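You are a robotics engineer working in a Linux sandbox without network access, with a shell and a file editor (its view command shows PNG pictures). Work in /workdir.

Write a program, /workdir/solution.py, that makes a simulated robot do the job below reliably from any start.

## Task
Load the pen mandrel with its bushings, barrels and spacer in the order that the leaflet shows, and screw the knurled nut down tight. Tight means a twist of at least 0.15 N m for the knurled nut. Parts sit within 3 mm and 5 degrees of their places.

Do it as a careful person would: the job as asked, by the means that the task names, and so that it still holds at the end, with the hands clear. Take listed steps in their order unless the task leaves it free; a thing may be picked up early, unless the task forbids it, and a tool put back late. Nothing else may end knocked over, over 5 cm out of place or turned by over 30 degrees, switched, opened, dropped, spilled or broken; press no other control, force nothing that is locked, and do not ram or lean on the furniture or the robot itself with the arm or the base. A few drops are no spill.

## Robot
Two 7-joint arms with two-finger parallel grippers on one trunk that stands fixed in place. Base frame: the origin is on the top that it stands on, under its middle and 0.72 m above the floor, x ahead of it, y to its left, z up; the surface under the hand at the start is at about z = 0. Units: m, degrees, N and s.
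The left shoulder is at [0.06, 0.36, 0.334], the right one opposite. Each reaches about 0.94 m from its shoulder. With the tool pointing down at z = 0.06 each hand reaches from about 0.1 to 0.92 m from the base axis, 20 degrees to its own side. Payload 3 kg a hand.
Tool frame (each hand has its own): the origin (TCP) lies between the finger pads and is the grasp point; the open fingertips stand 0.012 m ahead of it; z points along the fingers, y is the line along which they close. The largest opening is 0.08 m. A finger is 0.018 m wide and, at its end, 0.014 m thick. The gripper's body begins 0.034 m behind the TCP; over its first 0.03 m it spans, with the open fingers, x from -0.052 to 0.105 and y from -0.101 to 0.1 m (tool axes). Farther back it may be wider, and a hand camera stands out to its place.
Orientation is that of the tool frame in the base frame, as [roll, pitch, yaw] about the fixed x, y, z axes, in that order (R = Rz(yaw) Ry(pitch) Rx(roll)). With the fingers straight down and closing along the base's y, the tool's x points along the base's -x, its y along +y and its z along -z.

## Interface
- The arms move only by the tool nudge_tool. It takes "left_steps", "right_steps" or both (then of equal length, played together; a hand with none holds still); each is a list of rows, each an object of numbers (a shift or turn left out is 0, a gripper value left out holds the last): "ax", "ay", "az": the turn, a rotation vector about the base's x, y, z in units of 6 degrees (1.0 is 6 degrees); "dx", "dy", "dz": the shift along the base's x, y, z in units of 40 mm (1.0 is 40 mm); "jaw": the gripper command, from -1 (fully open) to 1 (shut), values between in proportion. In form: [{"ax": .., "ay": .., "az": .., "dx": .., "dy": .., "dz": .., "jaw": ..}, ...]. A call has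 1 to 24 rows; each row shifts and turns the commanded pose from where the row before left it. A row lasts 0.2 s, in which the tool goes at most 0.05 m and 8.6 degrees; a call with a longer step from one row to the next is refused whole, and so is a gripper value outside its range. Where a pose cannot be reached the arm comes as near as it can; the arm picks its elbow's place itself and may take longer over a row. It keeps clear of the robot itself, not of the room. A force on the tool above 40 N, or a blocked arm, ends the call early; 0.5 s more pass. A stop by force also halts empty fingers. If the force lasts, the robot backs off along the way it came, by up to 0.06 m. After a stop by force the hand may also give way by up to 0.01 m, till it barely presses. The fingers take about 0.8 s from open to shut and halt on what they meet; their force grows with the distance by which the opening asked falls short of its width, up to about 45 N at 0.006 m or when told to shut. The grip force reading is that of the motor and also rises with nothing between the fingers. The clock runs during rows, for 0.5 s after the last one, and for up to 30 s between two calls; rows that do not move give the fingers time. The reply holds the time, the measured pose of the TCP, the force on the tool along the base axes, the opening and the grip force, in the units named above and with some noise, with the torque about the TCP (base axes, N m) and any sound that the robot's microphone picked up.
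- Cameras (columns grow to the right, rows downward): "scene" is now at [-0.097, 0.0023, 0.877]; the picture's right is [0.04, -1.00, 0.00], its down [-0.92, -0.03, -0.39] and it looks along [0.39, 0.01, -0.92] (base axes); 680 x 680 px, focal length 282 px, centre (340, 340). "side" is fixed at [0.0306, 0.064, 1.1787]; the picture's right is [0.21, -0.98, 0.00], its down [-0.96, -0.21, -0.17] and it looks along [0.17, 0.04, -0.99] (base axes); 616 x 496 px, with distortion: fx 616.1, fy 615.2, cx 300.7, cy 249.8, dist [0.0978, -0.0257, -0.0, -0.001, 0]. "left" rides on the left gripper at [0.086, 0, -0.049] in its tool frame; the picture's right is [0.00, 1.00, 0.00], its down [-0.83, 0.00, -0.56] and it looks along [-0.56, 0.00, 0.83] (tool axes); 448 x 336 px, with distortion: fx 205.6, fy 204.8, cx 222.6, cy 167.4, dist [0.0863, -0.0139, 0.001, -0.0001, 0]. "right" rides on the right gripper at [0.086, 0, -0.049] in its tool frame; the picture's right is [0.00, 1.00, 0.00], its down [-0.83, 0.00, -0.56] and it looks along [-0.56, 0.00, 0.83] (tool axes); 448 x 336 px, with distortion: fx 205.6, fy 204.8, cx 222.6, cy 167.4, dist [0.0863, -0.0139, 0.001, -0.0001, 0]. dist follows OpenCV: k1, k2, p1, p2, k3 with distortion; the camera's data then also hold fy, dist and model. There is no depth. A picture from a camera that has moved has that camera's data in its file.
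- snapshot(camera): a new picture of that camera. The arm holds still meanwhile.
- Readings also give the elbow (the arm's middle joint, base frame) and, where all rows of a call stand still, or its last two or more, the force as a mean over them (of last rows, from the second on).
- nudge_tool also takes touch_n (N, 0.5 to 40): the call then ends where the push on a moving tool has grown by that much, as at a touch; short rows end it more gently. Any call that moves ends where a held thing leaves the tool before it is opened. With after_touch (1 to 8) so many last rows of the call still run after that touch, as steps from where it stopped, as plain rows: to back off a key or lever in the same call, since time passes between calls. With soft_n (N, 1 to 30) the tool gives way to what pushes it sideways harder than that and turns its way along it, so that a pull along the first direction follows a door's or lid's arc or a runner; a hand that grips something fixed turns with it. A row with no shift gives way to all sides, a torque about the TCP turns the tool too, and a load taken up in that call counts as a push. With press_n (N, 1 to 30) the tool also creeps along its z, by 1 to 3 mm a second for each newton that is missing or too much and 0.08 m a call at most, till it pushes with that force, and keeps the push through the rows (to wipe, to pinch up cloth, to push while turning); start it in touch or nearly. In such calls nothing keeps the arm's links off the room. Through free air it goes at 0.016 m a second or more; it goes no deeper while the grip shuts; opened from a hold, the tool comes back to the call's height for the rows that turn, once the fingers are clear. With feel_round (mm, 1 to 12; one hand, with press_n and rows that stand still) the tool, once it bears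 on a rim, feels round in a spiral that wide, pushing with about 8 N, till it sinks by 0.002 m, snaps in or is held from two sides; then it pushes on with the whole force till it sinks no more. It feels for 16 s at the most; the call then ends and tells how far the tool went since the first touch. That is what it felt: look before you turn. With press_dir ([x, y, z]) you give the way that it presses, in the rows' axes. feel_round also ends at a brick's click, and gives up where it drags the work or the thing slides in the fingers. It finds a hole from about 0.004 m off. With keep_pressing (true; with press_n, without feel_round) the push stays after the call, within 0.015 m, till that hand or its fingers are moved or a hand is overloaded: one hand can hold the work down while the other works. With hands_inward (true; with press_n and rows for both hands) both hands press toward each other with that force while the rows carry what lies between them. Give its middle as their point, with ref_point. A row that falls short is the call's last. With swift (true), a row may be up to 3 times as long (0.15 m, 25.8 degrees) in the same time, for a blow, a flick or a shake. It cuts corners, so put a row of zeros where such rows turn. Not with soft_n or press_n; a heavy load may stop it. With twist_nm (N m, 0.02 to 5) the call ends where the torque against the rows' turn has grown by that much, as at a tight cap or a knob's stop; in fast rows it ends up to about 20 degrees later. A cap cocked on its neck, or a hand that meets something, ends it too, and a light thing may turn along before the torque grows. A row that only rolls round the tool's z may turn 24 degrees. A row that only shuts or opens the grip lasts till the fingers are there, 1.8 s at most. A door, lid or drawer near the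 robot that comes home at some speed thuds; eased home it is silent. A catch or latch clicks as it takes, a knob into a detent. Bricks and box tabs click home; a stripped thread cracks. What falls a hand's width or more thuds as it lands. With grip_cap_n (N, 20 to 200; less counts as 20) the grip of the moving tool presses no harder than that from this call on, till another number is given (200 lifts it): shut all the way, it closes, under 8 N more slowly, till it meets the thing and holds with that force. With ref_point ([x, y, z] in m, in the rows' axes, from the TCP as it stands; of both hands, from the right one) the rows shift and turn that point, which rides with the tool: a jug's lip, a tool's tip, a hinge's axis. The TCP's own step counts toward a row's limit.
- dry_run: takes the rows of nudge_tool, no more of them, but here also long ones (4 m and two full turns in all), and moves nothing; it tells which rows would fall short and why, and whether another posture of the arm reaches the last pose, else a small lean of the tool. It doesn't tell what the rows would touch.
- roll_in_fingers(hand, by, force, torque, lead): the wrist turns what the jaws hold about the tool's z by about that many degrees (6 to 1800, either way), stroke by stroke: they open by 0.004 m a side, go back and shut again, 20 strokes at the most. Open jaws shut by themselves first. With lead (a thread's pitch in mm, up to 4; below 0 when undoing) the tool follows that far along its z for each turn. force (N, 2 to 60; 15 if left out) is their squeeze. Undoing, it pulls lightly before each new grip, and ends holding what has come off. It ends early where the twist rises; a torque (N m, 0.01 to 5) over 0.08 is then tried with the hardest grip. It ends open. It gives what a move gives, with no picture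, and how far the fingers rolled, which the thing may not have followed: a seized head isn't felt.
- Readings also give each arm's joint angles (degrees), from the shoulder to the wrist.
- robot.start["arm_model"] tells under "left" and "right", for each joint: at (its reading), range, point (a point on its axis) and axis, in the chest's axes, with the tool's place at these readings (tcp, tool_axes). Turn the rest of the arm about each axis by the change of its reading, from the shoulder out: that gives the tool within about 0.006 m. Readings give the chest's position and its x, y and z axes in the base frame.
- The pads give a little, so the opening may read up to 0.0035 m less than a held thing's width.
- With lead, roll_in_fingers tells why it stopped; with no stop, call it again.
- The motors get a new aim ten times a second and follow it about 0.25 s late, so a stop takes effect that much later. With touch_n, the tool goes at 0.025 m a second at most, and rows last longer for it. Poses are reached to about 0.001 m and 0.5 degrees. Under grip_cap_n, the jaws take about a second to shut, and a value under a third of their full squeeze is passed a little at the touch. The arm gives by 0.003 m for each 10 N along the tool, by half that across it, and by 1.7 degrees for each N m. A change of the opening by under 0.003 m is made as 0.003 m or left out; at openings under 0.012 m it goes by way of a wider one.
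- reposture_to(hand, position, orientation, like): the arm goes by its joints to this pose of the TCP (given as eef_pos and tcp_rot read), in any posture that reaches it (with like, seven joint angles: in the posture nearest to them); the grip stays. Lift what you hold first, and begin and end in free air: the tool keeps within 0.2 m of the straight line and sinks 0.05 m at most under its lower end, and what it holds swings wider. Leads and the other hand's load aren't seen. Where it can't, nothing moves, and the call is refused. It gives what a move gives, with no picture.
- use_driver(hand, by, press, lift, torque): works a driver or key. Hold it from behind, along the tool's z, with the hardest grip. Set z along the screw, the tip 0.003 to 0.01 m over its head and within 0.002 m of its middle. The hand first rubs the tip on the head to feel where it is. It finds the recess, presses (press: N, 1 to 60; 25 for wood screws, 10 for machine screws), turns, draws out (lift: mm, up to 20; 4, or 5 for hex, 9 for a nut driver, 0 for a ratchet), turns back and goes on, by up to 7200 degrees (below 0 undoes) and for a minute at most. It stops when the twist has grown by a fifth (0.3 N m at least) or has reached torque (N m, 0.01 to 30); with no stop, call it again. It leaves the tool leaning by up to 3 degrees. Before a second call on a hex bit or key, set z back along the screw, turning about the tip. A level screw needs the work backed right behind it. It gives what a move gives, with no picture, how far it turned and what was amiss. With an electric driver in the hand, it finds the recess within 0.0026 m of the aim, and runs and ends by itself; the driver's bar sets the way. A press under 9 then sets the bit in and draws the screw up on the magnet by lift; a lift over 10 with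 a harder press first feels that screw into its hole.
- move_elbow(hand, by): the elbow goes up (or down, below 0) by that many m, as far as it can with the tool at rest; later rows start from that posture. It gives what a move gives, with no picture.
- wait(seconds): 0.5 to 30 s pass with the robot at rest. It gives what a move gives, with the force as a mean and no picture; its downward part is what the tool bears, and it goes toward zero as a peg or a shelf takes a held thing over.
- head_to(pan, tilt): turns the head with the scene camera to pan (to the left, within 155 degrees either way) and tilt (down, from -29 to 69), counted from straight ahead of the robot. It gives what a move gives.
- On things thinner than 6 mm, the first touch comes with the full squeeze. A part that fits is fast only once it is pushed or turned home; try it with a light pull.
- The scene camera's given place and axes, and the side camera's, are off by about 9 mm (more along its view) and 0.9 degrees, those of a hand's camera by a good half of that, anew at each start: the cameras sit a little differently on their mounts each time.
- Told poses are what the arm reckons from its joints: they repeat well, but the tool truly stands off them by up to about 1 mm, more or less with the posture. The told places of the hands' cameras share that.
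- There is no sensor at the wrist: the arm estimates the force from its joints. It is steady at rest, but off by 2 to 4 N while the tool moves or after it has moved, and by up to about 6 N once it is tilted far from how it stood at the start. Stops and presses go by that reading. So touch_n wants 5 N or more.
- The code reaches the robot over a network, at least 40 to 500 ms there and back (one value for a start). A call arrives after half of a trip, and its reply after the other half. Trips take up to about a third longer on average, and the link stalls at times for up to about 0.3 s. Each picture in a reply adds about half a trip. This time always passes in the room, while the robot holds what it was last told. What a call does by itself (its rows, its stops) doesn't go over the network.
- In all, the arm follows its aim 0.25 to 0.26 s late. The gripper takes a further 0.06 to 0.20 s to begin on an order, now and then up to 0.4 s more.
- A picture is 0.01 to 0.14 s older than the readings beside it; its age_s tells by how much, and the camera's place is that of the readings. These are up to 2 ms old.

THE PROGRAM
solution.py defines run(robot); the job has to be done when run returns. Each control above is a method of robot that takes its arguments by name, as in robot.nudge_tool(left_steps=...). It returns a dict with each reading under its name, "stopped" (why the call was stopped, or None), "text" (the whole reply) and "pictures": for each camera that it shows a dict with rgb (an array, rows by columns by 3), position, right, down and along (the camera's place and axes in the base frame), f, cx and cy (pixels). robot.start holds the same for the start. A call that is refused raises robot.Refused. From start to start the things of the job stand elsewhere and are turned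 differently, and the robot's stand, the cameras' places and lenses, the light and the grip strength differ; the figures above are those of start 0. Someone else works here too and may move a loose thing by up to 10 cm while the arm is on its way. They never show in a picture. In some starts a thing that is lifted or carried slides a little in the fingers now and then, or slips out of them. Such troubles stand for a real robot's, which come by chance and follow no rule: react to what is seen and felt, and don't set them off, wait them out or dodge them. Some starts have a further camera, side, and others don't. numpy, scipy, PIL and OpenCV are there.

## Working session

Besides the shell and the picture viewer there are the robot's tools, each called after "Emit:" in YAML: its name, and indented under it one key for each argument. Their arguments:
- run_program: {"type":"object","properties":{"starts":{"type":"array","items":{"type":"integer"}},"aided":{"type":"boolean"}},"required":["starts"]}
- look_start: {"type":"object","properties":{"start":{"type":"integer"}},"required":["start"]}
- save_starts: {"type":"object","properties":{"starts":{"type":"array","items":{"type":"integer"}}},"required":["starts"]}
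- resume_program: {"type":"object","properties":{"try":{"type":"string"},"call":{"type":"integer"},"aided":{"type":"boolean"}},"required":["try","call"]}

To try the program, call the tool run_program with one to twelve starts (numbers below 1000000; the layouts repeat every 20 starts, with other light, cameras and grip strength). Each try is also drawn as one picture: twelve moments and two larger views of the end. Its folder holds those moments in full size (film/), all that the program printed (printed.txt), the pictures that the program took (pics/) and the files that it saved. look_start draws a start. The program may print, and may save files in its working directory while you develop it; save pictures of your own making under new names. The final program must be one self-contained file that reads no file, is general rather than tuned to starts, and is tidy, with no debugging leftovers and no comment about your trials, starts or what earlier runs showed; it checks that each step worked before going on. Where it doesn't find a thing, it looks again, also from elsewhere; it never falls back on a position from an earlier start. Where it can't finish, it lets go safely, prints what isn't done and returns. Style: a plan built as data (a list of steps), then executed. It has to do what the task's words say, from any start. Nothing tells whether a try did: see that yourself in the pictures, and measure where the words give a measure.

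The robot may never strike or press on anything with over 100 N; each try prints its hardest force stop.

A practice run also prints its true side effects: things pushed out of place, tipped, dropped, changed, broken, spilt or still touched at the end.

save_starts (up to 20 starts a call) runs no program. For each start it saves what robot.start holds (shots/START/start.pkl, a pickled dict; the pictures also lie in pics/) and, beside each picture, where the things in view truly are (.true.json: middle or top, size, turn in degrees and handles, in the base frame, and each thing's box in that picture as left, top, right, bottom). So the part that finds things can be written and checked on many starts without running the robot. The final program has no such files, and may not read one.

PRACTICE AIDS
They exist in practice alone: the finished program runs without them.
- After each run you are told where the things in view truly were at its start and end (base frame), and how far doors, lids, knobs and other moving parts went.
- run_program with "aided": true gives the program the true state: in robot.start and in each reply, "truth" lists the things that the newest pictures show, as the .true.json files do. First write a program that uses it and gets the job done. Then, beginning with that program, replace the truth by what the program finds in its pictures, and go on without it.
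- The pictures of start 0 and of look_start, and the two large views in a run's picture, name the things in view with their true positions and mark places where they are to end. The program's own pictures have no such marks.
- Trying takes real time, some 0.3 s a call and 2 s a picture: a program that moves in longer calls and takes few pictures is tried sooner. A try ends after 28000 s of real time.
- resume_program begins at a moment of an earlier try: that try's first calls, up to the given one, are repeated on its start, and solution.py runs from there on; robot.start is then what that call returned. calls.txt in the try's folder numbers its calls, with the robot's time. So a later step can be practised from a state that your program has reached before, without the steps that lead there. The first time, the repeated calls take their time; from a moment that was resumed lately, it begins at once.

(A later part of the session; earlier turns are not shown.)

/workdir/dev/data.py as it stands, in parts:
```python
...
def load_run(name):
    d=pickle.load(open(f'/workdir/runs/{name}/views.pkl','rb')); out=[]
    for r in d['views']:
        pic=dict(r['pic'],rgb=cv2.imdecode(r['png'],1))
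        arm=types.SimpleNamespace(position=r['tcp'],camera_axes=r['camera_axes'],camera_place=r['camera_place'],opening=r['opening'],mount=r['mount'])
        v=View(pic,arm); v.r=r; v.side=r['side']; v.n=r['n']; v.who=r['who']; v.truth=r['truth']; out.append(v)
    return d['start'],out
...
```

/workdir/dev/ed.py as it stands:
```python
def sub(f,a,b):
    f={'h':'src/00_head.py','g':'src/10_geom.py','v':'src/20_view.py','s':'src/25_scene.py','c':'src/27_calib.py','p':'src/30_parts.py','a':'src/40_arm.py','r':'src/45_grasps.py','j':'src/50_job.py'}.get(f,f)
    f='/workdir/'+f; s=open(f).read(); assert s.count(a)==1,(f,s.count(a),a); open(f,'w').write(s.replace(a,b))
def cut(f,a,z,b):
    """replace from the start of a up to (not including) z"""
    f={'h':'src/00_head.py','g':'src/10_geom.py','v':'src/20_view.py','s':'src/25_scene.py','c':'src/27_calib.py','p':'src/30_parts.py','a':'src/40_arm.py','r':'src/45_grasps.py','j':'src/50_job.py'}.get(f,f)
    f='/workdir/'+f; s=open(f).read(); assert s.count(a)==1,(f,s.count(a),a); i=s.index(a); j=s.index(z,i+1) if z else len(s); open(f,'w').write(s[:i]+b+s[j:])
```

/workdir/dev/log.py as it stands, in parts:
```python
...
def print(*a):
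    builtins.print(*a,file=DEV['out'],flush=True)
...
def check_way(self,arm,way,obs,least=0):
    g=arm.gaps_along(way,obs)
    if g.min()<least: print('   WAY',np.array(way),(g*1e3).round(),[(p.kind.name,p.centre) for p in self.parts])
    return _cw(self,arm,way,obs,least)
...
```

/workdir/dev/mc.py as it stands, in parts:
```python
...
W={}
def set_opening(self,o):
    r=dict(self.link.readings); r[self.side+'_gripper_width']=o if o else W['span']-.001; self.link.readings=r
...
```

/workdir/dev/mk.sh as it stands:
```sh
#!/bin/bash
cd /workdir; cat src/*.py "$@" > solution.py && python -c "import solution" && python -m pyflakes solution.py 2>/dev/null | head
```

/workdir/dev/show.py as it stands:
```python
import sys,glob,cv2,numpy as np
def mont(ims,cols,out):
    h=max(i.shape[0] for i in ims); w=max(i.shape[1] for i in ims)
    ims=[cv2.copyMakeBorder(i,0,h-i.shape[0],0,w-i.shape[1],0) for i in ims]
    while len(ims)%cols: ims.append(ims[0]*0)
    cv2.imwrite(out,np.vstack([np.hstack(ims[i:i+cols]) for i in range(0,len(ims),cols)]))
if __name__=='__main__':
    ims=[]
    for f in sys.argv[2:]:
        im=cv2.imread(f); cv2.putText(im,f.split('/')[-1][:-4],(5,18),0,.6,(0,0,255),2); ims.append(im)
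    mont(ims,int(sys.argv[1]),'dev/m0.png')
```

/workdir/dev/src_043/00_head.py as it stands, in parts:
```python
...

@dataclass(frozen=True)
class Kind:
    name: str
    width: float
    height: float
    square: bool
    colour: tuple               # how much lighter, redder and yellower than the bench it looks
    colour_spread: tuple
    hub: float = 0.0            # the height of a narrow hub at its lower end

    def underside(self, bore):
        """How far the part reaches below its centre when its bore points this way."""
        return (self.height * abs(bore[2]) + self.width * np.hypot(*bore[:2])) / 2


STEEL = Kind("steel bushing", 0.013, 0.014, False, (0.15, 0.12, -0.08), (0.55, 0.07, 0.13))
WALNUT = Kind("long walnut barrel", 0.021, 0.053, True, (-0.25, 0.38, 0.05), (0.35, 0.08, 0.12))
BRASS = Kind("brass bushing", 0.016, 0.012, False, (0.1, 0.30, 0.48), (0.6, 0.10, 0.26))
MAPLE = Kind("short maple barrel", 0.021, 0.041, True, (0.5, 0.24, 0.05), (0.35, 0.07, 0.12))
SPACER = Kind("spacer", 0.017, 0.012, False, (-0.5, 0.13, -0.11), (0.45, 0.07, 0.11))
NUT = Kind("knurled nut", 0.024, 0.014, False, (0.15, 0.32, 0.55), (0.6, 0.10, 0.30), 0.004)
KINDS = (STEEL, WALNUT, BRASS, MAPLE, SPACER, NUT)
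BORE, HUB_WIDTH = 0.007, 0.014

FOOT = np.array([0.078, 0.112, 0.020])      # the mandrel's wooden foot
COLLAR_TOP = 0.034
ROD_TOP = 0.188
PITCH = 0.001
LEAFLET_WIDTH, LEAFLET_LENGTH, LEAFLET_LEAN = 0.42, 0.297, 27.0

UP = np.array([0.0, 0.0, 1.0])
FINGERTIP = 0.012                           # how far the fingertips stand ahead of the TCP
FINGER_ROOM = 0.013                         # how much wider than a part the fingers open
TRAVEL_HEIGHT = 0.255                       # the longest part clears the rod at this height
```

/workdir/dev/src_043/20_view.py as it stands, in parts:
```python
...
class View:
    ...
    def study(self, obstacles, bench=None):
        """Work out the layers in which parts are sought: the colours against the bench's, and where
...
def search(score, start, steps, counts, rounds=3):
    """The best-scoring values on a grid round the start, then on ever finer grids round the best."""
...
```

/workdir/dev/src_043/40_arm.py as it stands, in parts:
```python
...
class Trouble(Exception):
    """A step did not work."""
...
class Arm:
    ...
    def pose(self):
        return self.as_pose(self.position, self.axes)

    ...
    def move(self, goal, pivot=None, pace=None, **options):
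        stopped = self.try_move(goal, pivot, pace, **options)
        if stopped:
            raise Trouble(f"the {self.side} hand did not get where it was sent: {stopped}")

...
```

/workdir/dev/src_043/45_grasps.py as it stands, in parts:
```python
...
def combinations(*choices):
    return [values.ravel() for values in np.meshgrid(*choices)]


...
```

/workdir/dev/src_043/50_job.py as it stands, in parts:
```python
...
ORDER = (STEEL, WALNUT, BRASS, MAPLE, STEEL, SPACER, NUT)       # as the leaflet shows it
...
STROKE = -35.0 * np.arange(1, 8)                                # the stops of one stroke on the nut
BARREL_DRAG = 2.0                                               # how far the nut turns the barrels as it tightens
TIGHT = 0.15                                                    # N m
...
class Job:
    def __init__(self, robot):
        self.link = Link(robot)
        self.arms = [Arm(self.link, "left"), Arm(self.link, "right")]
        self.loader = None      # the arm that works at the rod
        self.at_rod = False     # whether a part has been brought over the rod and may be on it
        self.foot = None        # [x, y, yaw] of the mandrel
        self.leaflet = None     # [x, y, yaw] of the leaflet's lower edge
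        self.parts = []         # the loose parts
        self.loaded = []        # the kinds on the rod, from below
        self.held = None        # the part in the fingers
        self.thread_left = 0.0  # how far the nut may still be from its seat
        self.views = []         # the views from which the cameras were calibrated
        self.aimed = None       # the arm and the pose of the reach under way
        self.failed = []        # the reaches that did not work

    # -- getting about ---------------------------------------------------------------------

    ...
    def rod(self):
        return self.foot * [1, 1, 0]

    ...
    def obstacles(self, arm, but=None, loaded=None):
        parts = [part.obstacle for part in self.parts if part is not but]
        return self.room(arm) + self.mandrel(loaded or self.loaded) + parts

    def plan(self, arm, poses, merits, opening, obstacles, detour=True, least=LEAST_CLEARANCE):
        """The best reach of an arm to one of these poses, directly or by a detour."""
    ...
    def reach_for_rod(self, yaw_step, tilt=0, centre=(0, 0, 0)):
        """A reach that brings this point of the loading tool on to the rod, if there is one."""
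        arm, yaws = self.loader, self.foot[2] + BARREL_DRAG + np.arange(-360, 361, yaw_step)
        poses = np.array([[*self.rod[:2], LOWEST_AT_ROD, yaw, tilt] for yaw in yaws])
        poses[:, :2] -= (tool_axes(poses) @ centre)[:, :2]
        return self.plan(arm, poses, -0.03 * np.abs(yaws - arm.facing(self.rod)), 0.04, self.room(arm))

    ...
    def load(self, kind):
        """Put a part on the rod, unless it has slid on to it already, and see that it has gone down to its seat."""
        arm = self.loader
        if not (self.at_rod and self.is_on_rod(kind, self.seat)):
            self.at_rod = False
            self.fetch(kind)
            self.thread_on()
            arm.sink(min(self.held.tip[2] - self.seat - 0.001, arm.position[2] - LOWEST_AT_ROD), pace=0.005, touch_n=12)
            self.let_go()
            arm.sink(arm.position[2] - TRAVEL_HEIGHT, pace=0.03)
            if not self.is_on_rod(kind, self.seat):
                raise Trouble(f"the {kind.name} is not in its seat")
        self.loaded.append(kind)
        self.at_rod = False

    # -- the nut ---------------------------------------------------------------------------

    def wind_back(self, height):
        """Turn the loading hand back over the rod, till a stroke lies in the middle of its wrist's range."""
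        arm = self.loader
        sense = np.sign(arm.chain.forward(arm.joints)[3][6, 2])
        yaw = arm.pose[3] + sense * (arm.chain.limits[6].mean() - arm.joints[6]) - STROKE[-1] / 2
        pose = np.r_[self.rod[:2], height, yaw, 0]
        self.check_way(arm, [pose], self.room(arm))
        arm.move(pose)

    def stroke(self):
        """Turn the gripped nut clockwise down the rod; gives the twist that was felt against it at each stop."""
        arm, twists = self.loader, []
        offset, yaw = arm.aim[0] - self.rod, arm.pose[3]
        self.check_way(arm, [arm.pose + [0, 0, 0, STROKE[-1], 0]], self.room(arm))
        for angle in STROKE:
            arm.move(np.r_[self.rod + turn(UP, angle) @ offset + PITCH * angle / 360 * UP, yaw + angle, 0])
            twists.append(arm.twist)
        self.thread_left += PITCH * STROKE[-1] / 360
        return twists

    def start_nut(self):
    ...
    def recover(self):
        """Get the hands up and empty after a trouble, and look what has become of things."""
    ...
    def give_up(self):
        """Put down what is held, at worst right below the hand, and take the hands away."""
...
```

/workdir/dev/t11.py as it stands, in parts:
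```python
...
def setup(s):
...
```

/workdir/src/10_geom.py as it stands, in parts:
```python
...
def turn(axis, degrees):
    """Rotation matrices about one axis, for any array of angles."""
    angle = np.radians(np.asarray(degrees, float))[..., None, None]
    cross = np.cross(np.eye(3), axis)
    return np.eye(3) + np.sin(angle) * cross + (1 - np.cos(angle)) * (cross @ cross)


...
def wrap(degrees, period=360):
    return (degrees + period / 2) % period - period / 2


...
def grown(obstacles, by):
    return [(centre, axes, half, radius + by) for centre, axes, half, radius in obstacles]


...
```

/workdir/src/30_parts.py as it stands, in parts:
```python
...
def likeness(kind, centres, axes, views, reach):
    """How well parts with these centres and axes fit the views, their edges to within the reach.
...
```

```bash
cd /workdir && cat > dev/t55.py <<'EOF'
import sys; sys.path.insert(0,'/workdir/dev')
from data import *
def barrel_yaw(view,kind,centre):
    def score(values):
        return likeness(kind, centre + np.c_[values[:, :2], np.zeros(len(values))], turn(UP, values[:, 2]), [view], 0.0007)
    v,s=search(score,[0,0,0],[.0005,.0005,3],[2,2,15],3); return v,s
errs={WALNUT:[],MAPLE:[]}; best=None
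for f in sorted(sum([glob.glob(f'/workdir/runs/{r}*/views.pkl') for r in ('039','042','046')],[])):
    st,V=load_run(f.split('/')[-2]); out=[]
    for v in V:
        k={1:WALNUT,3:MAPLE}.get(len(v.r['loaded']))
        if v.who in('is_on_rod','look') and k and not v.r['held'] and abs(np.linalg.norm(v.tcp[:2]-v.r['foot'][:2])-.08)<.003 and v.tcp[2]<.2:
            t=[x for x in v.truth if k.name in x['name'] and np.linalg.norm(np.array(x['centre'][:2])-v.r['foot'][:2])<.004]
            if t:
                v.study([],np.median(np.dstack([v.light,v.redness,v.yellowness]).reshape(-1,3),0))
                c=np.r_[v.r['foot'][:2],{WALNUT:.0745,MAPLE:.1335}[k]]
                val,s=barrel_yaw(v,k,c); e=wrap(val[2]-t[0]['yaw'],90); errs[k].append(e)
                out.append('%s true %.0f err %.1f s %.2f view %.0f'%(k.name[5:11],wrap(t[0]['yaw'],90),e,s,wrap(np.degrees(np.arctan2(*(c-v.place)[1::-1])),90)))
                if '046_start118' in f and k is WALNUT: cv2.imwrite('dev/m1.png',cv2.resize(v.rgb[:,:,::-1].astype(np.uint8),None,fx=2,fy=2,interpolation=cv2.INTER_CUBIC))
    print(f.split('/')[-2],' | '.join(out))
for k,e in errs.items(): print(k.name,np.std(e),np.abs(e).max())
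EOF
OMP_NUM_THREADS=1 python dev/t55.py; python - <<'EOF'
import cv2
im=cv2.imread('/workdir/start0/pics/000_side.png'); print(im.shape)
cv2.imwrite('/workdir/dev/m0.png',cv2.resize(im[0:200,120:480],None,fx=3.5,fy=3.5,interpolation=cv2.INTER_CUBIC))
EOF
```

```text
039_start40 walnut true 0 err 0.2 s 1.08 view -21 |  maple true -1 err 2.2 s 1.03 view -21
039_start42 walnut true 1 err 1.5 s 1.19 view -21 |  maple true 0 err 1.8 s 1.10 view -21
039_start43 walnut true 3 err -1.2 s 1.05 view -39 |  maple true -2 err -2.2 s 1.08 view 21
039_start44 walnut true -1 err -3.8 s 1.20 view -1 |  maple true 1 err 2.0 s 1.06 view -16
039_start45 walnut true -2 err 0.2 s 1.25 view -3 |  maple true 0 err 1.3 s 1.19 view -3
039_start49 walnut true 0 err 1.7 s 1.03 view -20 |  maple true 0 err 2.3 s 1.18 view -20
039_start50 walnut true 4 err 4.3 s 0.86 view -21 |  maple true 1 err 2.0 s 0.97 view -21
039_start51 walnut true 0 err 2.3 s 0.95 view -23 |  maple true 1 err 2.7 s 0.98 view -23
039_start52 walnut true -7 err -0.8 s 0.88 view -23 |  maple true 1 err 3.2 s 0.95 view -23
039_start54 walnut true -5 err -4.5 s 0.99 view -38 |  maple true -2 err -3.3 s 1.00 view 22
039_start63 walnut true -5 err -0.5 s 1.09 view 39 |  maple true 1 err 0.7 s 0.75 view 39
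039_start65 walnut true 0 err 0.5 s 1.13 view -4 |  maple true 2 err -1.3 s 1.11 view -4
042_start61 walnut true 1 err -2.2 s 1.15 view -38 |  maple true 0 err -2.0 s 1.08 view 22
042_start66 walnut true -1 err -0.2 s 1.19 view -21 |  maple true 0 err 0.7 s 1.07 view -21
042_start67 walnut true -1 err 1.5 s 1.15 view -20 |  maple true -1 err 1.7 s 1.11 view -20
042_start68 walnut true 0 err 0.7 s 1.08 view -22 |  maple true 0 err 1.2 s 1.01 view -22
042_start73 walnut true -1 err -0.3 s 1.00 view -20 |  maple true 1 err 1.5 s 1.08 view -20
042_start75 walnut true 0 err -2.3 s 1.18 view 19 |  maple true -1 err -3.7 s 1.14 view 19
042_start76 walnut true 1 err 0.3 s 1.07 view -20 |  maple true -1 err 2.2 s 1.02 view -20
042_start77 walnut true -1 err 1.0 s 1.06 view -20 |  maple true 0 err 1.3 s 1.08 view -20
042_start78 walnut true -1 err 0.5 s 0.96 view -22 |  maple true 1 err 1.5 s 1.05 view -22
042_start79 walnut true -3 err -0.7 s 1.11 view -19 |  maple true 0 err 1.8 s 1.06 view -19
042_start85 walnut true -1 err -4.5 s 1.00 view -2 |  maple true -1 err -0.8 s 0.93 view -2
042_start89 walnut true 3 err 1.2 s 1.04 view -20 |  maple true -2 err 3.0 s 1.03 view -20
046_start105 walnut true -6 err -2.0 s 1.26 view -4 |  maple true 2 err 2.2 s 1.21 view -4
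046_start107 walnut true 1 err 0.4 s 1.17 view -20 |  maple true 2 err 1.0 s 1.16 view -20
046_start110 walnut true -3 err 0.0 s 1.16 view -22 |  maple true 0 err 2.3 s 1.11 view -22
046_start112 walnut true 1 err 1.3 s 1.13 view -21 |  maple true 2 err 2.7 s 1.08 view -21
046_start113 walnut true 2 err 1.5 s 1.03 view -20 |  maple true 2 err 1.5 s 1.03 view -20
046_start114 walnut true -7 err 0.3 s 0.93 view -22 |  maple true 3 err 2.5 s 0.98 view -22
046_start115 walnut true 7 err -0.5 s 1.00 view 18 |  maple true 1 err -3.5 s 1.01 view 17
046_start116 walnut true 1 err 1.5 s 0.92 view -20 |  maple true 3 err 2.3 s 0.95 view -20
046_start117 walnut true 2 err 2.8 s 1.10 view -21 |  maple true 2 err 2.2 s 1.13 view -21
046_start118 walnut true 11 err 1.0 s 1.09 view -23 |  maple true 2 err 1.0 s 0.97 view -23
046_start119 walnut true 5 err 1.0 s 0.94 view -22 |  maple true 1 err 2.0 s 0.99 view -22
046_start76 walnut true 4 err 1.8 s 1.09 view -21 |  maple true 2 err 2.2 s 1.05 view -20
long walnut barrel 1.8697312806198623 4.519999999999982
short maple barrel 1.8508253080687131 3.680000000000007
(496, 616, 3)
```

View /workdir/dev/m1.png

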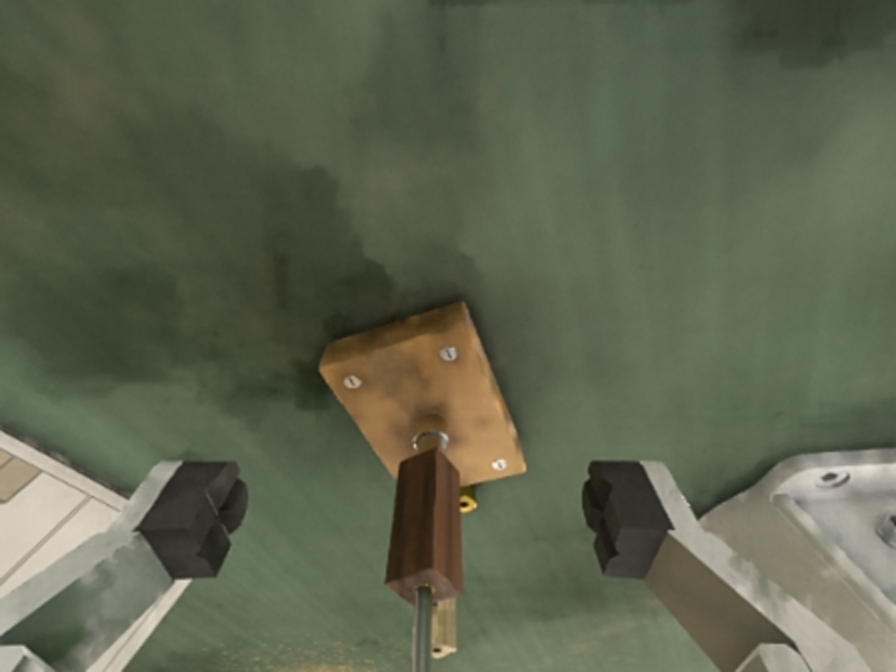

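```bash
cd /workdir && cat > dev/t56.py <<'EOF'
import sys; sys.path.insert(0,'/workdir/dev')
from mc import *
for s in range(int(sys.argv[1]),20,2):
    job=setup(s); out=[]
    for a in job.arms: a.aim=a.position,a.axes
    for k,kind in enumerate(ORDER[:4]):
        c=[p for p in job.parts if p.kind is kind]
        if c: job.parts.remove(c[0])
        job.loaded.append(kind)
        if kind.square:
            for arm in job.arms:
                yaw,tilt,dz=combinations(job.foot[2]+BARREL_DRAG+np.arange(-360,361,90),np.arange(30,91,5.),(.008,.015))
                poses=np.c_[np.tile(job.rod[:2],(len(yaw),1)),job.seat-dz,yaw,tilt]
                r=job.plan(arm,poses,-.1*np.abs(tilt),.06,job.obstacles(arm))
                out.append('%s:%s'%(arm.side[0],'z%d y%d t%d g%d m%d%s'%(r.pose[2]*1e3,r.pose[3],r.pose[4],r.clearance*1e3,r.merit,' D'*r.detour) if r else '--'))
            out.append('|')
    print(s,job.rod[:2],job.loader.side[0],'  '.join(out),flush=True)
EOF
export OMP_NUM_THREADS=1; (python dev/t56.py 0 > /tmp/m0.txt & python dev/t56.py 1 > /tmp/m1.txt; wait); sort -n /tmp/m0.txt /tmp/m1.txt
```

```text
0 [0.25 0.15] r l:z93 y-88 t75 g16 m-16 D  r:z93 y2 t75 g16 m-17 D  |  l:z146 y2 t55 g16 m-15 D  r:z146 y-88 t55 g16 m-13  |
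1 [0.2 0. ] l l:z86 y2 t75 g16 m-17 D  r:z86 y2 t75 g16 m-17 D  |  l:z146 y-88 t55 g16 m-14 D  r:z146 y2 t55 g16 m-15 D  |
2 [0.25 0.15] r l:z93 y-88 t75 g16 m-16 D  r:z93 y-88 t75 g16 m-18 D  |  l:z146 y2 t55 g16 m-15 D  r:z146 y-88 t55 g16 m-13  |
3 [0.2 0. ] r l:z93 y2 t75 g16 m-17 D  r:z93 y2 t75 g16 m-17 D  |  l:z146 y-88 t55 g16 m-14 D  r:z146 y2 t55 g16 m-15 D  |
4 [0.2 0.1] r l:z93 y-88 t75 g16 m-16 D  r:z93 y2 t75 g16 m-17 D  |  l:z146 y-88 t55 g16 m-14 D  r:z146 y-88 t55 g16 m-13  |
5 [0.2 0.1] r l:z93 y-88 t75 g16 m-16 D  r:z93 y2 t75 g16 m-17 D  |  l:z146 y-88 t55 g16 m-14 D  r:z146 y-88 t55 g16 m-13  |
6 [0.25 0.15] r l:z93 y-88 t75 g16 m-16 D  r:z93 y-88 t75 g16 m-18 D  |  l:z146 y2 t55 g16 m-15 D  r:z146 y-88 t55 g16 m-13  |
7 [0.25 0.15] r l:z93 y-88 t75 g16 m-16 D  r:z93 y-88 t75 g16 m-18 D  |  l:z146 y2 t55 g16 m-15 D  r:z146 y-88 t55 g16 m-13  |
8 [0.25 0.15] r l:z93 y-88 t75 g16 m-16 D  r:z93 y-88 t75 g16 m-18 D  |  l:z146 y2 t55 g16 m-15 D  r:z146 y-88 t55 g16 m-13  |
9 [0.25 0.15] r l:z93 y-88 t75 g16 m-16 D  r:z93 y-88 t75 g16 m-18 D  |  l:z146 y2 t55 g16 m-15 D  r:z146 y-88 t55 g16 m-13  |
10 [0.25 0.15] r l:z93 y-88 t75 g16 m-16 D  r:z93 y-88 t75 g16 m-18 D  |  l:z146 y2 t55 g16 m-15 D  r:z146 y-88 t55 g16 m-13  |
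11 [0.25 0.15] r l:z93 y-88 t75 g16 m-16 D  r:z93 y-88 t75 g16 m-18 D  |  l:z146 y2 t55 g16 m-15 D  r:z146 y-88 t55 g16 m-13  |
12 [0.25 0.15] r l:z93 y-88 t75 g16 m-16 D  r:z93 y-88 t75 g16 m-18 D  |  l:z146 y2 t55 g16 m-15 D  r:z146 y-88 t55 g16 m-13  |
13 [0.25 0.15] r l:z93 y-88 t75 g16 m-16 D  r:z93 y-88 t75 g16 m-18 D  |  l:z146 y2 t55 g16 m-15 D  r:z146 y-88 t55 g16 m-13  |
14 [0.2 0. ] r l:z93 y2 t75 g16 m-17 D  r:z93 y2 t75 g16 m-17 D  |  l:z146 y-88 t55 g16 m-14 D  r:z146 y2 t55 g16 m-15 D  |
15 [ 0.2  -0.05] l l:z93 y2 t75 g16 m-17 D  r:z86 y2 t75 g16 m-17 D  |  l:z146 y2 t55 g16 m-15 D  r:z146 y92 t50 g15 m-15 D  |
16 [0.25 0.15] r l:z93 y-88 t75 g16 m-16 D  r:z93 y-88 t75 g16 m-18 D  |  l:z146 y2 t55 g16 m-15 D  r:z146 y-88 t55 g16 m-13  |
17 [0.25 0.15] r l:z93 y-88 t75 g16 m-16 D  r:z93 y2 t75 g16 m-17 D  |  l:z146 y2 t55 g16 m-15 D  r:z146 y-88 t55 g16 m-13  |
18 [0.25 0.15] r l:z93 y-88 t75 g16 m-16 D  r:z93 y-88 t75 g16 m-18 D  |  l:z146 y2 t55 g16 m-15 D  r:z146 y-88 t55 g16 m-13  |
19 [0.25 0.15] r l:z93 y-88 t75 g16 m-16 D  r:z93 y2 t75 g14 m-18 D  |  l:z146 y2 t55 g16 m-15 D  r:z146 y-88 t55 g16 m-13  |
```

```bash
cd /workdir && python - <<'EOF'
import sys; sys.path.insert(0,'dev')
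from ed import *
sub('j','''        self.loaded.append(kind)
        self.at_rod = False

    # -- the nut''','''        self.loaded.append(kind)
        self.at_rod = False

    def square_up(self, kind):
        """Pinch the barrel that was loaded last from the side, so that it stands square with the foot."""
        yaws, tilts = combinations(self.foot[2] + BARREL_DRAG + np.arange(-360, 361, 90), np.arange(50, 91, 5))
        poses = np.c_[np.tile(self.rod + (self.seat - 0.010) * UP, (len(yaws), 1)), yaws, tilts]
        reaches = {arm: self.plan(arm, poses, -0.1 * tilts - 3 * (arm is not self.loader), PINCH_OPENING,
                                  grown(self.obstacles(arm), 0.008)) for arm in self.arms}
        arm = max(filter(reaches.get, self.arms), key=lambda arm: reaches[arm].merit, default=None)
        if arm is None:
            raise Trouble("there is no room beside the rod")
        reach = reaches[arm]
        self.go(arm, reach)
        arm.set_opening(PINCH_OPENING)
        self.check_way(arm, [reach.pose], self.obstacles(arm))
        arm.move(reach.pose, pace=0.01, touch_n=15)
        arm.set_opening(0)
        width = arm.opening
        arm.set_opening(PINCH_OPENING)
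        arm.move(reach.hover, pace=0.02)
        if abs(width - kind.width) > 0.002:
            raise Trouble(f"the {kind.name} did not lie flat between the fingers")

    # -- the nut''')
sub('j','''BARREL_DRAG = 2.0 ''','''PINCH_OPENING = 0.07                                            # the fingers pass the barrels at this opening
BARREL_DRAG = 2.0 ''')
sub('j','''        self.failed = []        # the reaches that did not work
''','''        self.failed = []        # the reaches that did not work
        self.troubled = False   # whether the last attempt at a step has failed
''')
cut('j','''@dataclass(frozen=True)
class Step:''',None,'''@dataclass(frozen=True)
class Step:
    title: str
    action: object
    arguments: tuple = ()
    attempts: int = 4
    vital: bool = True      # whether the later steps depend on it


def steps_to_load(kind):
    yield Step(f"load the {kind.name}", Job.load, (kind,), attempts=30)
    if kind.square:
        yield Step(f"square the {kind.name}", Job.square_up, (kind,), attempts=3, vital=False)


PLAN = [
    Step("park the arms", Job.park_both),
    Step("find the mandrel and the leaflet", Job.find_mandrel),
    Step("calibrate the hands' cameras", Job.calibrate),
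    Step("find the parts", Job.find_all),
    Step("make room round the rod", Job.make_room, attempts=30),
    *[step for kind in ORDER[:-1] for step in steps_to_load(kind)],
    Step("start the nut on the thread", Job.start_nut, attempts=30),
    Step("screw the nut down tight", Job.tighten, attempts=3),
    Step("take the hands clear", Job.clear_away),
]


def carry_out(job, step):
    """Try a step till it has worked; tells whether it did."""
    for _ in range(step.attempts):
        try:
            if job.troubled:
                job.recover()
            step.action(job, *step.arguments)
            job.troubled = False
            return True
        except Exception as trouble:
            job.troubled = True
            print(f"Could not {step.title}: {trouble}.")
    return False


def run(robot):
    job, undone = Job(robot), []
    for index, step in enumerate(PLAN):
        if carry_out(job, step):
            continue
        if step.vital:
            undone += PLAN[index:]
            job.give_up()
            break
        undone.append(step)
    if undone:
        print("Not done:", "; ".join(step.title for step in undone) + ".")
    else:
        print("The mandrel is loaded and the nut is tight.")
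''')
EOF
cat > dev/t57.py <<'EOF'
import sys; sys.path.insert(0,'/workdir/dev')
from mc import *
_go=Job.go
def go(s,arm,r): out.append('%s y%d t%d g%d m%d%s'%(arm.side[0],r.pose[3],r.pose[4],r.clearance*1e3,r.merit,' D'*r.detour)); _go(s,arm,r)
Job.go=go
for s in range(int(sys.argv[1]),20,2):
    job=setup(s); out=[]; W['span']=.022
    for a in job.arms: a.aim=a.position,a.axes
    for k,kind in enumerate(ORDER[:4]):
        c=[p for p in job.parts if p.kind is kind]
        if c: job.parts.remove(c[0])
        job.loaded.append(kind)
        if kind.square:
            try:
                job.go(job.loader,job.reach_for_rod(15)); out.pop(); job.square_up(kind); job.go(job.loader,job.reach_for_rod(15)); out.append('|')
            except Trouble as e: out.append('!!'+str(e))
    print(s,job.rod[:2],job.loader.side[0],'  '.join(out),flush=True)
EOF
export OMP_NUM_THREADS=1; (python dev/t57.py 0 > /tmp/m0.txt & python dev/t57.py 1 > /tmp/m1.txt; wait); sort -n /tmp/m0.txt /tmp/m1.txt; dev/mk.sh dev/log.py; awk 'length>120' src/*.py
```

```text
0 [0.25 0.15] r r y-88 t80 g12 m-19  r y62 t0 g34 m-1  |  r y2 t60 g10 m-16  r y62 t0 g34 m0  |
1 [0.2 0. ] l l y2 t80 g12 m-16  l y-73 t0 g41 m0  |  l y-88 t55 g9 m-16  l y-73 t0 g40 m0  |
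2 [0.25 0.15] r r y-88 t80 g12 m-19  r y77 t0 g43 m-1  |  r y2 t60 g10 m-16  r y62 t0 g34 m0  |
3 [0.2 0. ] r r y2 t75 g9 m-19  r y62 t0 g40 m0  |  r y2 t60 g10 m-16  r y62 t0 g40 m0  |
4 [0.2 0.1] r r y2 t75 g9 m-19  r y62 t0 g34 m0  |  r y2 t60 g10 m-16  r y77 t0 g43 m0  |
5 [0.2 0.1] r r y2 t75 g9 m-19  r y62 t0 g34 m0  |  r y2 t60 g10 m-16  r y77 t0 g43 m0  |
6 [0.25 0.15] r r y-88 t80 g12 m-19  r y77 t0 g43 m-1  |  r y2 t60 g10 m-16  r y62 t0 g34 m0  |
7 [0.25 0.15] r r y-88 t80 g12 m-19  r y62 t0 g34 m-1  |  r y2 t60 g10 m-16  r y62 t0 g34 m0  |
8 [0.25 0.15] r r y-88 t80 g12 m-19  r y77 t0 g43 m-1  |  r y2 t60 g10 m-16  r y62 t0 g34 m0  |
9 [0.25 0.15] r r y-88 t80 g12 m-19  r y77 t0 g43 m-1  |  r y2 t60 g10 m-16  r y62 t0 g34 m0  |
10 [0.25 0.15] r r y-88 t80 g12 m-19  r y77 t0 g43 m-1  |  r y2 t60 g10 m-16  r y62 t0 g34 m0  |
11 [0.25 0.15] r r y-88 t80 g12 m-19  r y77 t0 g43 m-1  |  r y2 t60 g10 m-16  r y62 t0 g34 m0  |
12 [0.25 0.15] r r y-88 t80 g12 m-19  r y62 t0 g34 m-1  |  r y2 t60 g10 m-16  r y62 t0 g34 m0  |
13 [0.25 0.15] r r y-88 t80 g12 m-19  r y62 t0 g35 m-1  |  r y2 t60 g10 m-16  r y62 t0 g35 m0  |
14 [0.2 0. ] r r y2 t75 g9 m-19  r y62 t0 g40 m0  |  r y2 t60 g10 m-16  r y62 t0 g40 m0  |
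15 [ 0.2  -0.05] l l y2 t75 g9 m-19  l y-73 t0 g36 m0  |  l y2 t60 g10 m-16  l y-73 t0 g36 m0  |
16 [0.25 0.15] r r y-88 t80 g12 m-19  r y62 t0 g34 m-1  |  r y2 t60 g10 m-16  r y62 t0 g34 m0  |
17 [0.25 0.15] r r y2 t80 g10 m-18  r y62 t0 g29 m-1  |  r y2 t60 g10 m-16  r y62 t0 g34 m0  |
18 [0.25 0.15] r r y-88 t80 g12 m-19  r y62 t0 g35 m-1  |  r y2 t60 g10 m-16  r y62 t0 g35 m0  |
19 [0.25 0.15] r r y-88 t80 g12 m-19  r y77 t0 g43 m-1  |  r y2 t60 g10 m-16  r y62 t0 g34 m0  |
```

Emit:
run_program:
  starts: [120,121,123,124,125,128,131,134,135,137,138,139]
  aided: true

```text
start 120: the program ran to its end; ended at 867 s after 414 calls; force stops 0; side effects: none; picture: runs/047_start120/film.png
truly, at the start (base frame, m): steel bushing middle [0.161, 0.152, 0.007], turned -148.0 degrees; long walnut barrel middle [0.128, -0.167, 0.027], turned 45.0 degrees; brass bushing middle [0.317, 0.338, 0.006], turned -6.0 degrees; short maple barrel middle [0.124, 0.26, 0.021], turned -130.0 degrees; steel bushing middle [0.334, 0.101, 0.007], turned -31.0 degrees; mandrel spacer middle [0.325, -0.069, 0.006], turned 131.0 degrees; knurled nut middle [0.174, -0.065, 0.007], turned -161.0 degrees; ash turning square middle [0.655, -0.07, 0.62], turned -85.0 degrees
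truly, at the end (base frame, m): steel bushing middle [0.25, 0.15, 0.161], turned -129.0 degrees; long walnut barrel middle [0.25, 0.15, 0.075], turned 2.0 degrees; brass bushing middle [0.25, 0.15, 0.107], turned 58.0 degrees; short maple barrel middle [0.25, 0.15, 0.133], turned -179.0 degrees; steel bushing middle [0.25, 0.15, 0.041], turned 48.0 degrees; mandrel spacer middle [0.25, 0.15, 0.174], turned 154.0 degrees; knurled nut middle [0.25, 0.15, 0.187], turned -36.0 degrees
The mandrel is loaded and the nut is tight.

start 121: the program ran to its end; ended at 919 s after 438 calls; force stops 0; side effects: none; picture: runs/047_start121/film.png
truly, at the start (base frame, m): steel bushing middle [0.221, 0.095, 0.007], turned 120.0 degrees; long walnut barrel middle [0.252, -0.184, 0.027], turned -16.0 degrees; brass bushing middle [0.207, -0.113, 0.006], turned -118.0 degrees; short maple barrel middle [0.149, 0.195, 0.021], turned 140.0 degrees; steel bushing middle [0.322, -0.18, 0.007], turned -118.0 degrees; mandrel spacer middle [0.144, -0.18, 0.006], turned 37.0 degrees; knurled nut middle [0.305, -0.219, 0.007], turned 180.0 degrees; oak turning square middle [0.605, -0.05, 0.62], turned -91.0 degrees; cedar turning square middle [0.605, -0.14, 0.62], turned -88.0 degrees; ash turning square middle [0.605, -0.22, 0.62], turned -85.0 degrees; pen mandrel leaflet middle [0.571, -0.113, 0.133], turned -91.0 degrees
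truly, at the end (base frame, m): steel bushing middle [0.2, 0.0, 0.041], turned 83.0 degrees; long walnut barrel middle [0.2, 0.0, 0.074], turned 91.0 degrees; brass bushing middle [0.2, 0.0, 0.107], turned -131.0 degrees; short maple barrel middle [0.2, 0.0, 0.133], turned 91.0 degrees; steel bushing middle [0.2, 0.0, 0.161], turned -140.0 degrees; mandrel spacer middle [0.2, 0.0, 0.174], turned 38.0 degrees; knurled nut middle [0.2, 0.0, 0.187], turned 53.0 degrees; ash turning square middle [0.605, -0.22, 0.62], turned -85.0 degrees
The mandrel is loaded and the nut is tight.

start 123: the program ran to its end; ended at 990 s after 468 calls; force stops 0; side effects: none; picture: runs/047_start123/film.png
truly, at the start (base frame, m): steel bushing middle [0.223, 0.164, 0.007], turned -77.0 degrees; long walnut barrel middle [0.12, -0.224, 0.027], turned 32.0 degrees; brass bushing middle [0.301, 0.042, 0.006], turned 175.0 degrees; short maple barrel middle [0.15, 0.26, 0.021], turned 148.0 degrees; steel bushing middle [0.279, -0.192, 0.007], turned -22.0 degrees; mandrel spacer middle [0.465, -0.129, 0.006], turned -173.0 degrees; knurled nut middle [0.111, -0.066, 0.007], turned -10.0 degrees; ash turning square middle [0.605, -0.22, 0.62], turned -85.0 degrees; cedar turning square middle [0.605, -0.14, 0.62], turned -88.0 degrees; oak turning square middle [0.605, -0.05, 0.62], turned -91.0 degrees; pen mandrel leaflet middle [0.533, 0.129, 0.133], turned -79.0 degrees; cherry turning square middle [0.605, 0.03, 0.62], turned -94.0 degrees
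truly, at the end (base frame, m): steel bushing middle [0.2, 0.0, 0.161], turned -102.0 degrees; long walnut barrel middle [0.2, 0.0, 0.075], turned -1.0 degrees; brass bushing middle [0.2, 0.0, 0.107], turned 124.0 degrees; short maple barrel middle [0.2, 0.0, 0.133], turned 179.0 degrees; steel bushing middle [0.2, 0.0, 0.041], turned -26.0 degrees; mandrel spacer middle [0.2, 0.0, 0.174], turned -161.0 degrees; knurled nut middle [0.2, 0.0, 0.187], turned 150.0 degrees; ash turning square middle [0.605, -0.22, 0.62], turned -85.0 degrees
The mandrel is loaded and the nut is tight.

start 124: the program ran to its end; ended at 968 s after 467 calls; force stops 0; side effects: none; picture: runs/047_start124/film.png
truly, at the start (base frame, m): steel bushing middle [0.299, -0.01, 0.007], turned 58.0 degrees; long walnut barrel middle [0.276, 0.205, 0.027], turned 85.0 degrees; brass bushing middle [0.337, 0.075, 0.006], turned 24.0 degrees; short maple barrel middle [0.194, 0.213, 0.021], turned -120.0 degrees; steel bushing middle [0.303, 0.169, 0.007], turned -146.0 degrees; mandrel spacer middle [0.154, -0.028, 0.006], turned -135.0 degrees; knurled nut middle [0.346, 0.006, 0.007], turned 116.0 degrees; ash turning square middle [0.605, -0.12, 0.62], turned -85.0 degrees; cedar turning square middle [0.605, -0.04, 0.62], turned -88.0 degrees; oak turning square middle [0.605, 0.05, 0.62], turned -91.0 degrees; pen mandrel leaflet middle [0.538, 0.175, 0.133], turned -84.0 degrees; cherry turning square middle [0.605, 0.13, 0.62], turned -94.0 degrees
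truly, at the end (base frame, m): steel bushing middle [0.2, 0.1, 0.041], turned 106.0 degrees; long walnut barrel middle [0.2, 0.1, 0.074], turned 91.0 degrees; brass bushing middle [0.2, 0.1, 0.107], turned -38.0 degrees; short maple barrel middle [0.2, 0.1, 0.133], turned -178.0 degrees; steel bushing middle [0.2, 0.1, 0.161], turned -126.0 degrees; mandrel spacer middle [0.2, 0.1, 0.174], turned 143.0 degrees; knurled nut middle [0.2, 0.1, 0.187], turned -75.0 degrees
The mandrel is loaded and the nut is tight.

start 125: the program ran to its end; ended at 1082 s after 510 calls; force stops 0; side effects: none; picture: runs/047_start125/film.png
truly, at the start (base frame, m): steel bushing middle [0.129, 0.038, 0.007], turned 110.0 degrees; long walnut barrel middle [0.071, -0.074, 0.027], turned -78.0 degrees; brass bushing middle [0.167, 0.192, 0.006], turned 44.0 degrees; short maple barrel middle [0.128, 0.266, 0.021], turned -136.0 degrees; steel bushing middle [0.212, -0.09, 0.007], turned -24.0 degrees; mandrel spacer middle [0.141, -0.132, 0.006], turned 166.0 degrees; knurled nut middle [0.136, -0.034, 0.007], turned 163.0 degrees; pen mandrel leaflet middle [0.53, 0.228, 0.133], turned -84.0 degrees
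truly, at the end (base frame, m): steel bushing middle [0.2, 0.1, 0.041], turned -8.0 degrees; long walnut barrel middle [0.2, 0.1, 0.074], turned -89.0 degrees; brass bushing middle [0.2, 0.1, 0.107], turned -24.0 degrees; short maple barrel middle [0.2, 0.1, 0.133], turned 1.0 degrees; steel bushing middle [0.2, 0.1, 0.161], turned 10.0 degrees; mandrel spacer middle [0.2, 0.1, 0.174], turned 142.0 degrees; knurled nut middle [0.2, 0.1, 0.187], turned -151.0 degrees; pen mandrel leaflet middle [0.53, 0.228, 0.133], turned -84.0 degrees
The mandrel is loaded and the nut is tight.

start 128: the program ran to its end; ended at 864 s after 410 calls; force stops 0; side effects: none; picture: runs/047_start128/film.png
truly, at the start (base frame, m): steel bushing middle [0.24, 0.238, 0.007], turned -8.0 degrees; long walnut barrel middle [0.175, 0.027, 0.027], turned 55.0 degrees; brass bushing middle [0.178, 0.145, 0.006], turned 95.0 degrees; short maple barrel middle [0.345, 0.174, 0.021], turned 128.0 degrees; steel bushing middle [0.402, 0.042, 0.007], turned 54.0 degrees; mandrel spacer middle [0.189, -0.042, 0.006], turned -72.0 degrees; knurled nut middle [0.351, -0.004, 0.007], turned 142.0 degrees; cedar turning square middle [0.655, 0.01, 0.62], turned -88.0 degrees; oak turning square middle [0.655, 0.1, 0.62], turned -91.0 degrees; cherry turning square middle [0.655, 0.18, 0.62], turned -94.0 degrees; pen mandrel leaflet middle [0.554, 0.062, 0.133], turned -86.0 degrees
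truly, at the end (base frame, m): steel bushing middle [0.25, 0.15, 0.161], turned -35.0 degrees; long walnut barrel middle [0.25, 0.15, 0.075], turned 0.0 degrees; brass bushing middle [0.25, 0.15, 0.107], turned 142.0 degrees; short maple barrel middle [0.25, 0.15, 0.133], turned 89.0 degrees; steel bushing middle [0.25, 0.15, 0.041], turned 99.0 degrees; mandrel spacer middle [0.25, 0.15, 0.174], turned -38.0 degrees; knurled nut middle [0.25, 0.15, 0.187], turned -35.0 degrees
The mandrel is loaded and the nut is tight.

start 131: the program ran to its end; ended at 1024 s after 473 calls; force stops 0; side effects: none; picture: runs/047_start131/film.png
truly, at the start (base frame, m): steel bushing middle [0.301, 0.292, 0.007], turned 67.0 degrees; long walnut barrel middle [0.096, -0.125, 0.027], turned -138.0 degrees; brass bushing middle [0.279, 0.34, 0.006], turned 151.0 degrees; short maple barrel middle [0.309, 0.381, 0.021], turned 2.0 degrees; steel bushing middle [0.277, 0.238, 0.007], turned 148.0 degrees; mandrel spacer middle [0.421, -0.038, 0.006], turned 81.0 degrees; knurled nut middle [0.123, 0.058, 0.007], turned 110.0 degrees; cedar turning square middle [0.655, 0.01, 0.62], turned -88.0 degrees; cherry turning square middle [0.655, 0.18, 0.62], turned -94.0 degrees; ash turning square middle [0.655, -0.07, 0.62], turned -85.0 degrees; pen mandrel leaflet middle [0.56, 0.173, 0.133], turned -90.0 degrees
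truly, at the end (base frame, m): steel bushing middle [0.25, 0.15, 0.041], turned 111.0 degrees; long walnut barrel middle [0.25, 0.15, 0.074], turned -179.0 degrees; brass bushing middle [0.25, 0.15, 0.107], turned 99.0 degrees; short maple barrel middle [0.25, 0.15, 0.133], turned 1.0 degrees; steel bushing middle [0.25, 0.15, 0.161], turned 115.0 degrees; mandrel spacer middle [0.25, 0.15, 0.174], turned 141.0 degrees; knurled nut middle [0.25, 0.15, 0.187], turned -107.0 degrees
The mandrel is loaded and the nut is tight.

start 134: the program ran to its end; ended at 948 s after 441 calls; force stops 0; side effects: none; picture: runs/047_start134/film.png
truly, at the start (base frame, m): steel bushing middle [0.126, 0.022, 0.007], turned -123.0 degrees; long walnut barrel middle [0.263, 0.086, 0.027], turned -22.0 degrees; brass bushing middle [0.267, 0.212, 0.006], turned 131.0 degrees; short maple barrel middle [0.187, -0.166, 0.021], turned -82.0 degrees; steel bushing middle [0.195, 0.122, 0.007], turned -88.0 degrees; mandrel spacer middle [0.176, -0.295, 0.006], turned 99.0 degrees; knurled nut middle [0.143, -0.108, 0.007], turned -37.0 degrees; oak turning square middle [0.605, -0.05, 0.62], turned -91.0 degrees; cedar turning square middle [0.605, -0.14, 0.62], turned -88.0 degrees; cherry turning square middle [0.605, 0.03, 0.62], turned -94.0 degrees; ash turning square middle [0.605, -0.22, 0.62], turned -85.0 degrees; pen mandrel leaflet middle [0.552, 0.079, 0.133], turned -91.0 degrees
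truly, at the end (base frame, m): steel bushing middle [0.2, 0.0, 0.041], turned -52.0 degrees; long walnut barrel middle [0.2, 0.0, 0.074], turned 3.0 degrees; brass bushing middle [0.2, 0.0, 0.107], turned 81.0 degrees; short maple barrel middle [0.2, 0.0, 0.133], turned -88.0 degrees; steel bushing middle [0.2, 0.0, 0.161], turned -94.0 degrees; mandrel spacer middle [0.2, 0.0, 0.174], turned 80.0 degrees; knurled nut middle [0.2, 0.0, 0.187], turned -79.0 degrees; ash turning square middle [0.605, -0.22, 0.62], turned -85.0 degrees
The mandrel is loaded and the nut is tight.

start 135: the program ran to its end; ended at 3330 s after 1413 calls; force stops 1, the hardest at 137 N; side effects: none; picture: runs/047_start135/film.png
truly, at the start (base frame, m): steel bushing middle [0.238, -0.156, 0.007], turned -74.0 degrees; long walnut barrel middle [0.232, -0.212, 0.027], turned 143.0 degrees; brass bushing middle [0.264, 0.018, 0.006], turned -20.0 degrees; short maple barrel middle [0.196, 0.113, 0.021], turned -102.0 degrees; steel bushing middle [0.17, 0.063, 0.007], turned -162.0 degrees; mandrel spacer middle [0.293, -0.167, 0.006], turned 166.0 degrees; knurled nut middle [0.325, -0.302, 0.007], turned -72.0 degrees; pen mandrel leaflet middle [0.548, -0.023, 0.133], turned -89.0 degrees
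truly, at the end (base frame, m): steel bushing middle [0.2, -0.05, 0.161], turned -117.0 degrees; long walnut barrel middle [0.2, -0.05, 0.074], turned -178.0 degrees; brass bushing middle [0.2, -0.05, 0.107], turned 68.0 degrees; short maple barrel middle [0.2, -0.05, 0.133], turned -178.0 degrees; steel bushing middle [0.2, -0.05, 0.041], turned -95.0 degrees; mandrel spacer middle [0.2, -0.05, 0.174], turned 129.0 degrees; knurled nut middle [0.055, -0.003, 0.012], turned -109.0 degrees; ash turning square middle [0.605, -0.27, 0.62], turned -85.0 degrees
Not done: start the nut on the thread; screw the nut down tight; take the hands clear.

start 137: the program ran to its end; ended at 989 s after 448 calls; force stops 0; side effects: none; picture: runs/047_start137/film.png
truly, at the start (base frame, m): steel bushing middle [0.181, 0.18, 0.007], turned 63.0 degrees; long walnut barrel middle [0.329, 0.189, 0.027], turned 33.0 degrees; brass bushing middle [0.359, 0.32, 0.006], turned 59.0 degrees; short maple barrel middle [0.275, 0.293, 0.021], turned 31.0 degrees; steel bushing middle [0.152, 0.014, 0.007], turned -136.0 degrees; mandrel spacer middle [0.303, -0.036, 0.006], turned -17.0 degrees; knurled nut middle [0.192, -0.098, 0.007], turned 90.0 degrees; pen mandrel leaflet middle [0.6, 0.035, 0.133], turned -96.0 degrees; ash turning square middle [0.655, -0.07, 0.62], turned -85.0 degrees
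truly, at the end (base frame, m): steel bushing middle [0.25, 0.15, 0.161], turned -53.0 degrees; long walnut barrel middle [0.25, 0.15, 0.075], turned -90.0 degrees; brass bushing middle [0.25, 0.15, 0.107], turned 159.0 degrees; short maple barrel middle [0.25, 0.15, 0.133], turned -90.0 degrees; steel bushing middle [0.25, 0.15, 0.041], turned 112.0 degrees; mandrel spacer middle [0.25, 0.15, 0.174], turned 6.0 degrees; knurled nut middle [0.25, 0.15, 0.187], turned -150.0 degrees
The mandrel is loaded and the nut is tight.

start 138: the program ran to its end; ended at 919 s after 464 calls; force stops 0; side effects: none; picture: runs/047_start138/film.png
truly, at the start (base frame, m): steel bushing middle [0.216, -0.073, 0.007], turned -168.0 degrees; long walnut barrel middle [0.198, 0.026, 0.027], turned 95.0 degrees; brass bushing middle [0.261, 0.236, 0.006], turned -3.0 degrees; short maple barrel middle [0.326, 0.358, 0.021], turned -63.0 degrees; steel bushing middle [0.305, -0.17, 0.007], turned 38.0 degrees; mandrel spacer middle [0.412, 0.157, 0.006], turned -28.0 degrees; knurled nut middle [0.274, -0.085, 0.007], turned 62.0 degrees; cherry turning square middle [0.655, 0.18, 0.62], turned -94.0 degrees; ash turning square middle [0.655, -0.07, 0.62], turned -85.0 degrees; oak turning square middle [0.655, 0.1, 0.62], turned -91.0 degrees; cedar turning square middle [0.655, 0.01, 0.62], turned -88.0 degrees; pen mandrel leaflet middle [0.584, 0.04, 0.133], turned -80.0 degrees
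truly, at the end (base frame, m): steel bushing middle [0.25, 0.15, 0.161], turned -98.0 degrees; long walnut barrel middle [0.25, 0.15, 0.075], turned 180.0 degrees; brass bushing middle [0.25, 0.15, 0.107], turned 4.0 degrees; short maple barrel middle [0.25, 0.15, 0.133], turned -91.0 degrees; steel bushing middle [0.25, 0.15, 0.041], turned 71.0 degrees; mandrel spacer middle [0.25, 0.15, 0.174], turned 0.0 degrees; knurled nut middle [0.25, 0.15, 0.187], turned -122.0 degrees
The mandrel is loaded and the nut is tight.

start 139: the program ran to its end; ended at 946 s after 468 calls; force stops 0; side effects: none; picture: runs/047_start139/film.png
truly, at the start (base frame, m): steel bushing middle [0.233, 0.046, 0.007], turned -92.0 degrees; long walnut barrel middle [0.21, -0.152, 0.027], turned -97.0 degrees; brass bushing middle [0.347, 0.062, 0.006], turned -143.0 degrees; short maple barrel middle [0.148, 0.065, 0.021], turned 5.0 degrees; steel bushing middle [0.18, 0.228, 0.007], turned -47.0 degrees; mandrel spacer middle [0.251, -0.116, 0.006], turned 19.0 degrees; knurled nut middle [0.209, -0.068, 0.007], turned 48.0 degrees; cedar turning square middle [0.655, 0.01, 0.62], turned -88.0 degrees; ash turning square middle [0.655, -0.07, 0.62], turned -85.0 degrees; oak turning square middle [0.655, 0.1, 0.62], turned -91.0 degrees; cherry turning square middle [0.655, 0.18, 0.62], turned -94.0 degrees; pen mandrel leaflet middle [0.584, 0.141, 0.133], turned -92.0 degrees
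truly, at the end (base frame, m): steel bushing middle [0.25, 0.15, 0.041], turned -127.0 degrees; long walnut barrel middle [0.25, 0.15, 0.074], turned -89.0 degrees; brass bushing middle [0.25, 0.15, 0.107], turned -171.0 degrees; short maple barrel middle [0.25, 0.15, 0.133], turned -89.0 degrees; steel bushing middle [0.25, 0.15, 0.161], turned -31.0 degrees; mandrel spacer middle [0.25, 0.15, 0.174], turned -50.0 degrees; knurled nut middle [0.25, 0.15, 0.187], turned -117.0 degrees
The mandrel is loaded and the nut is tight.
```

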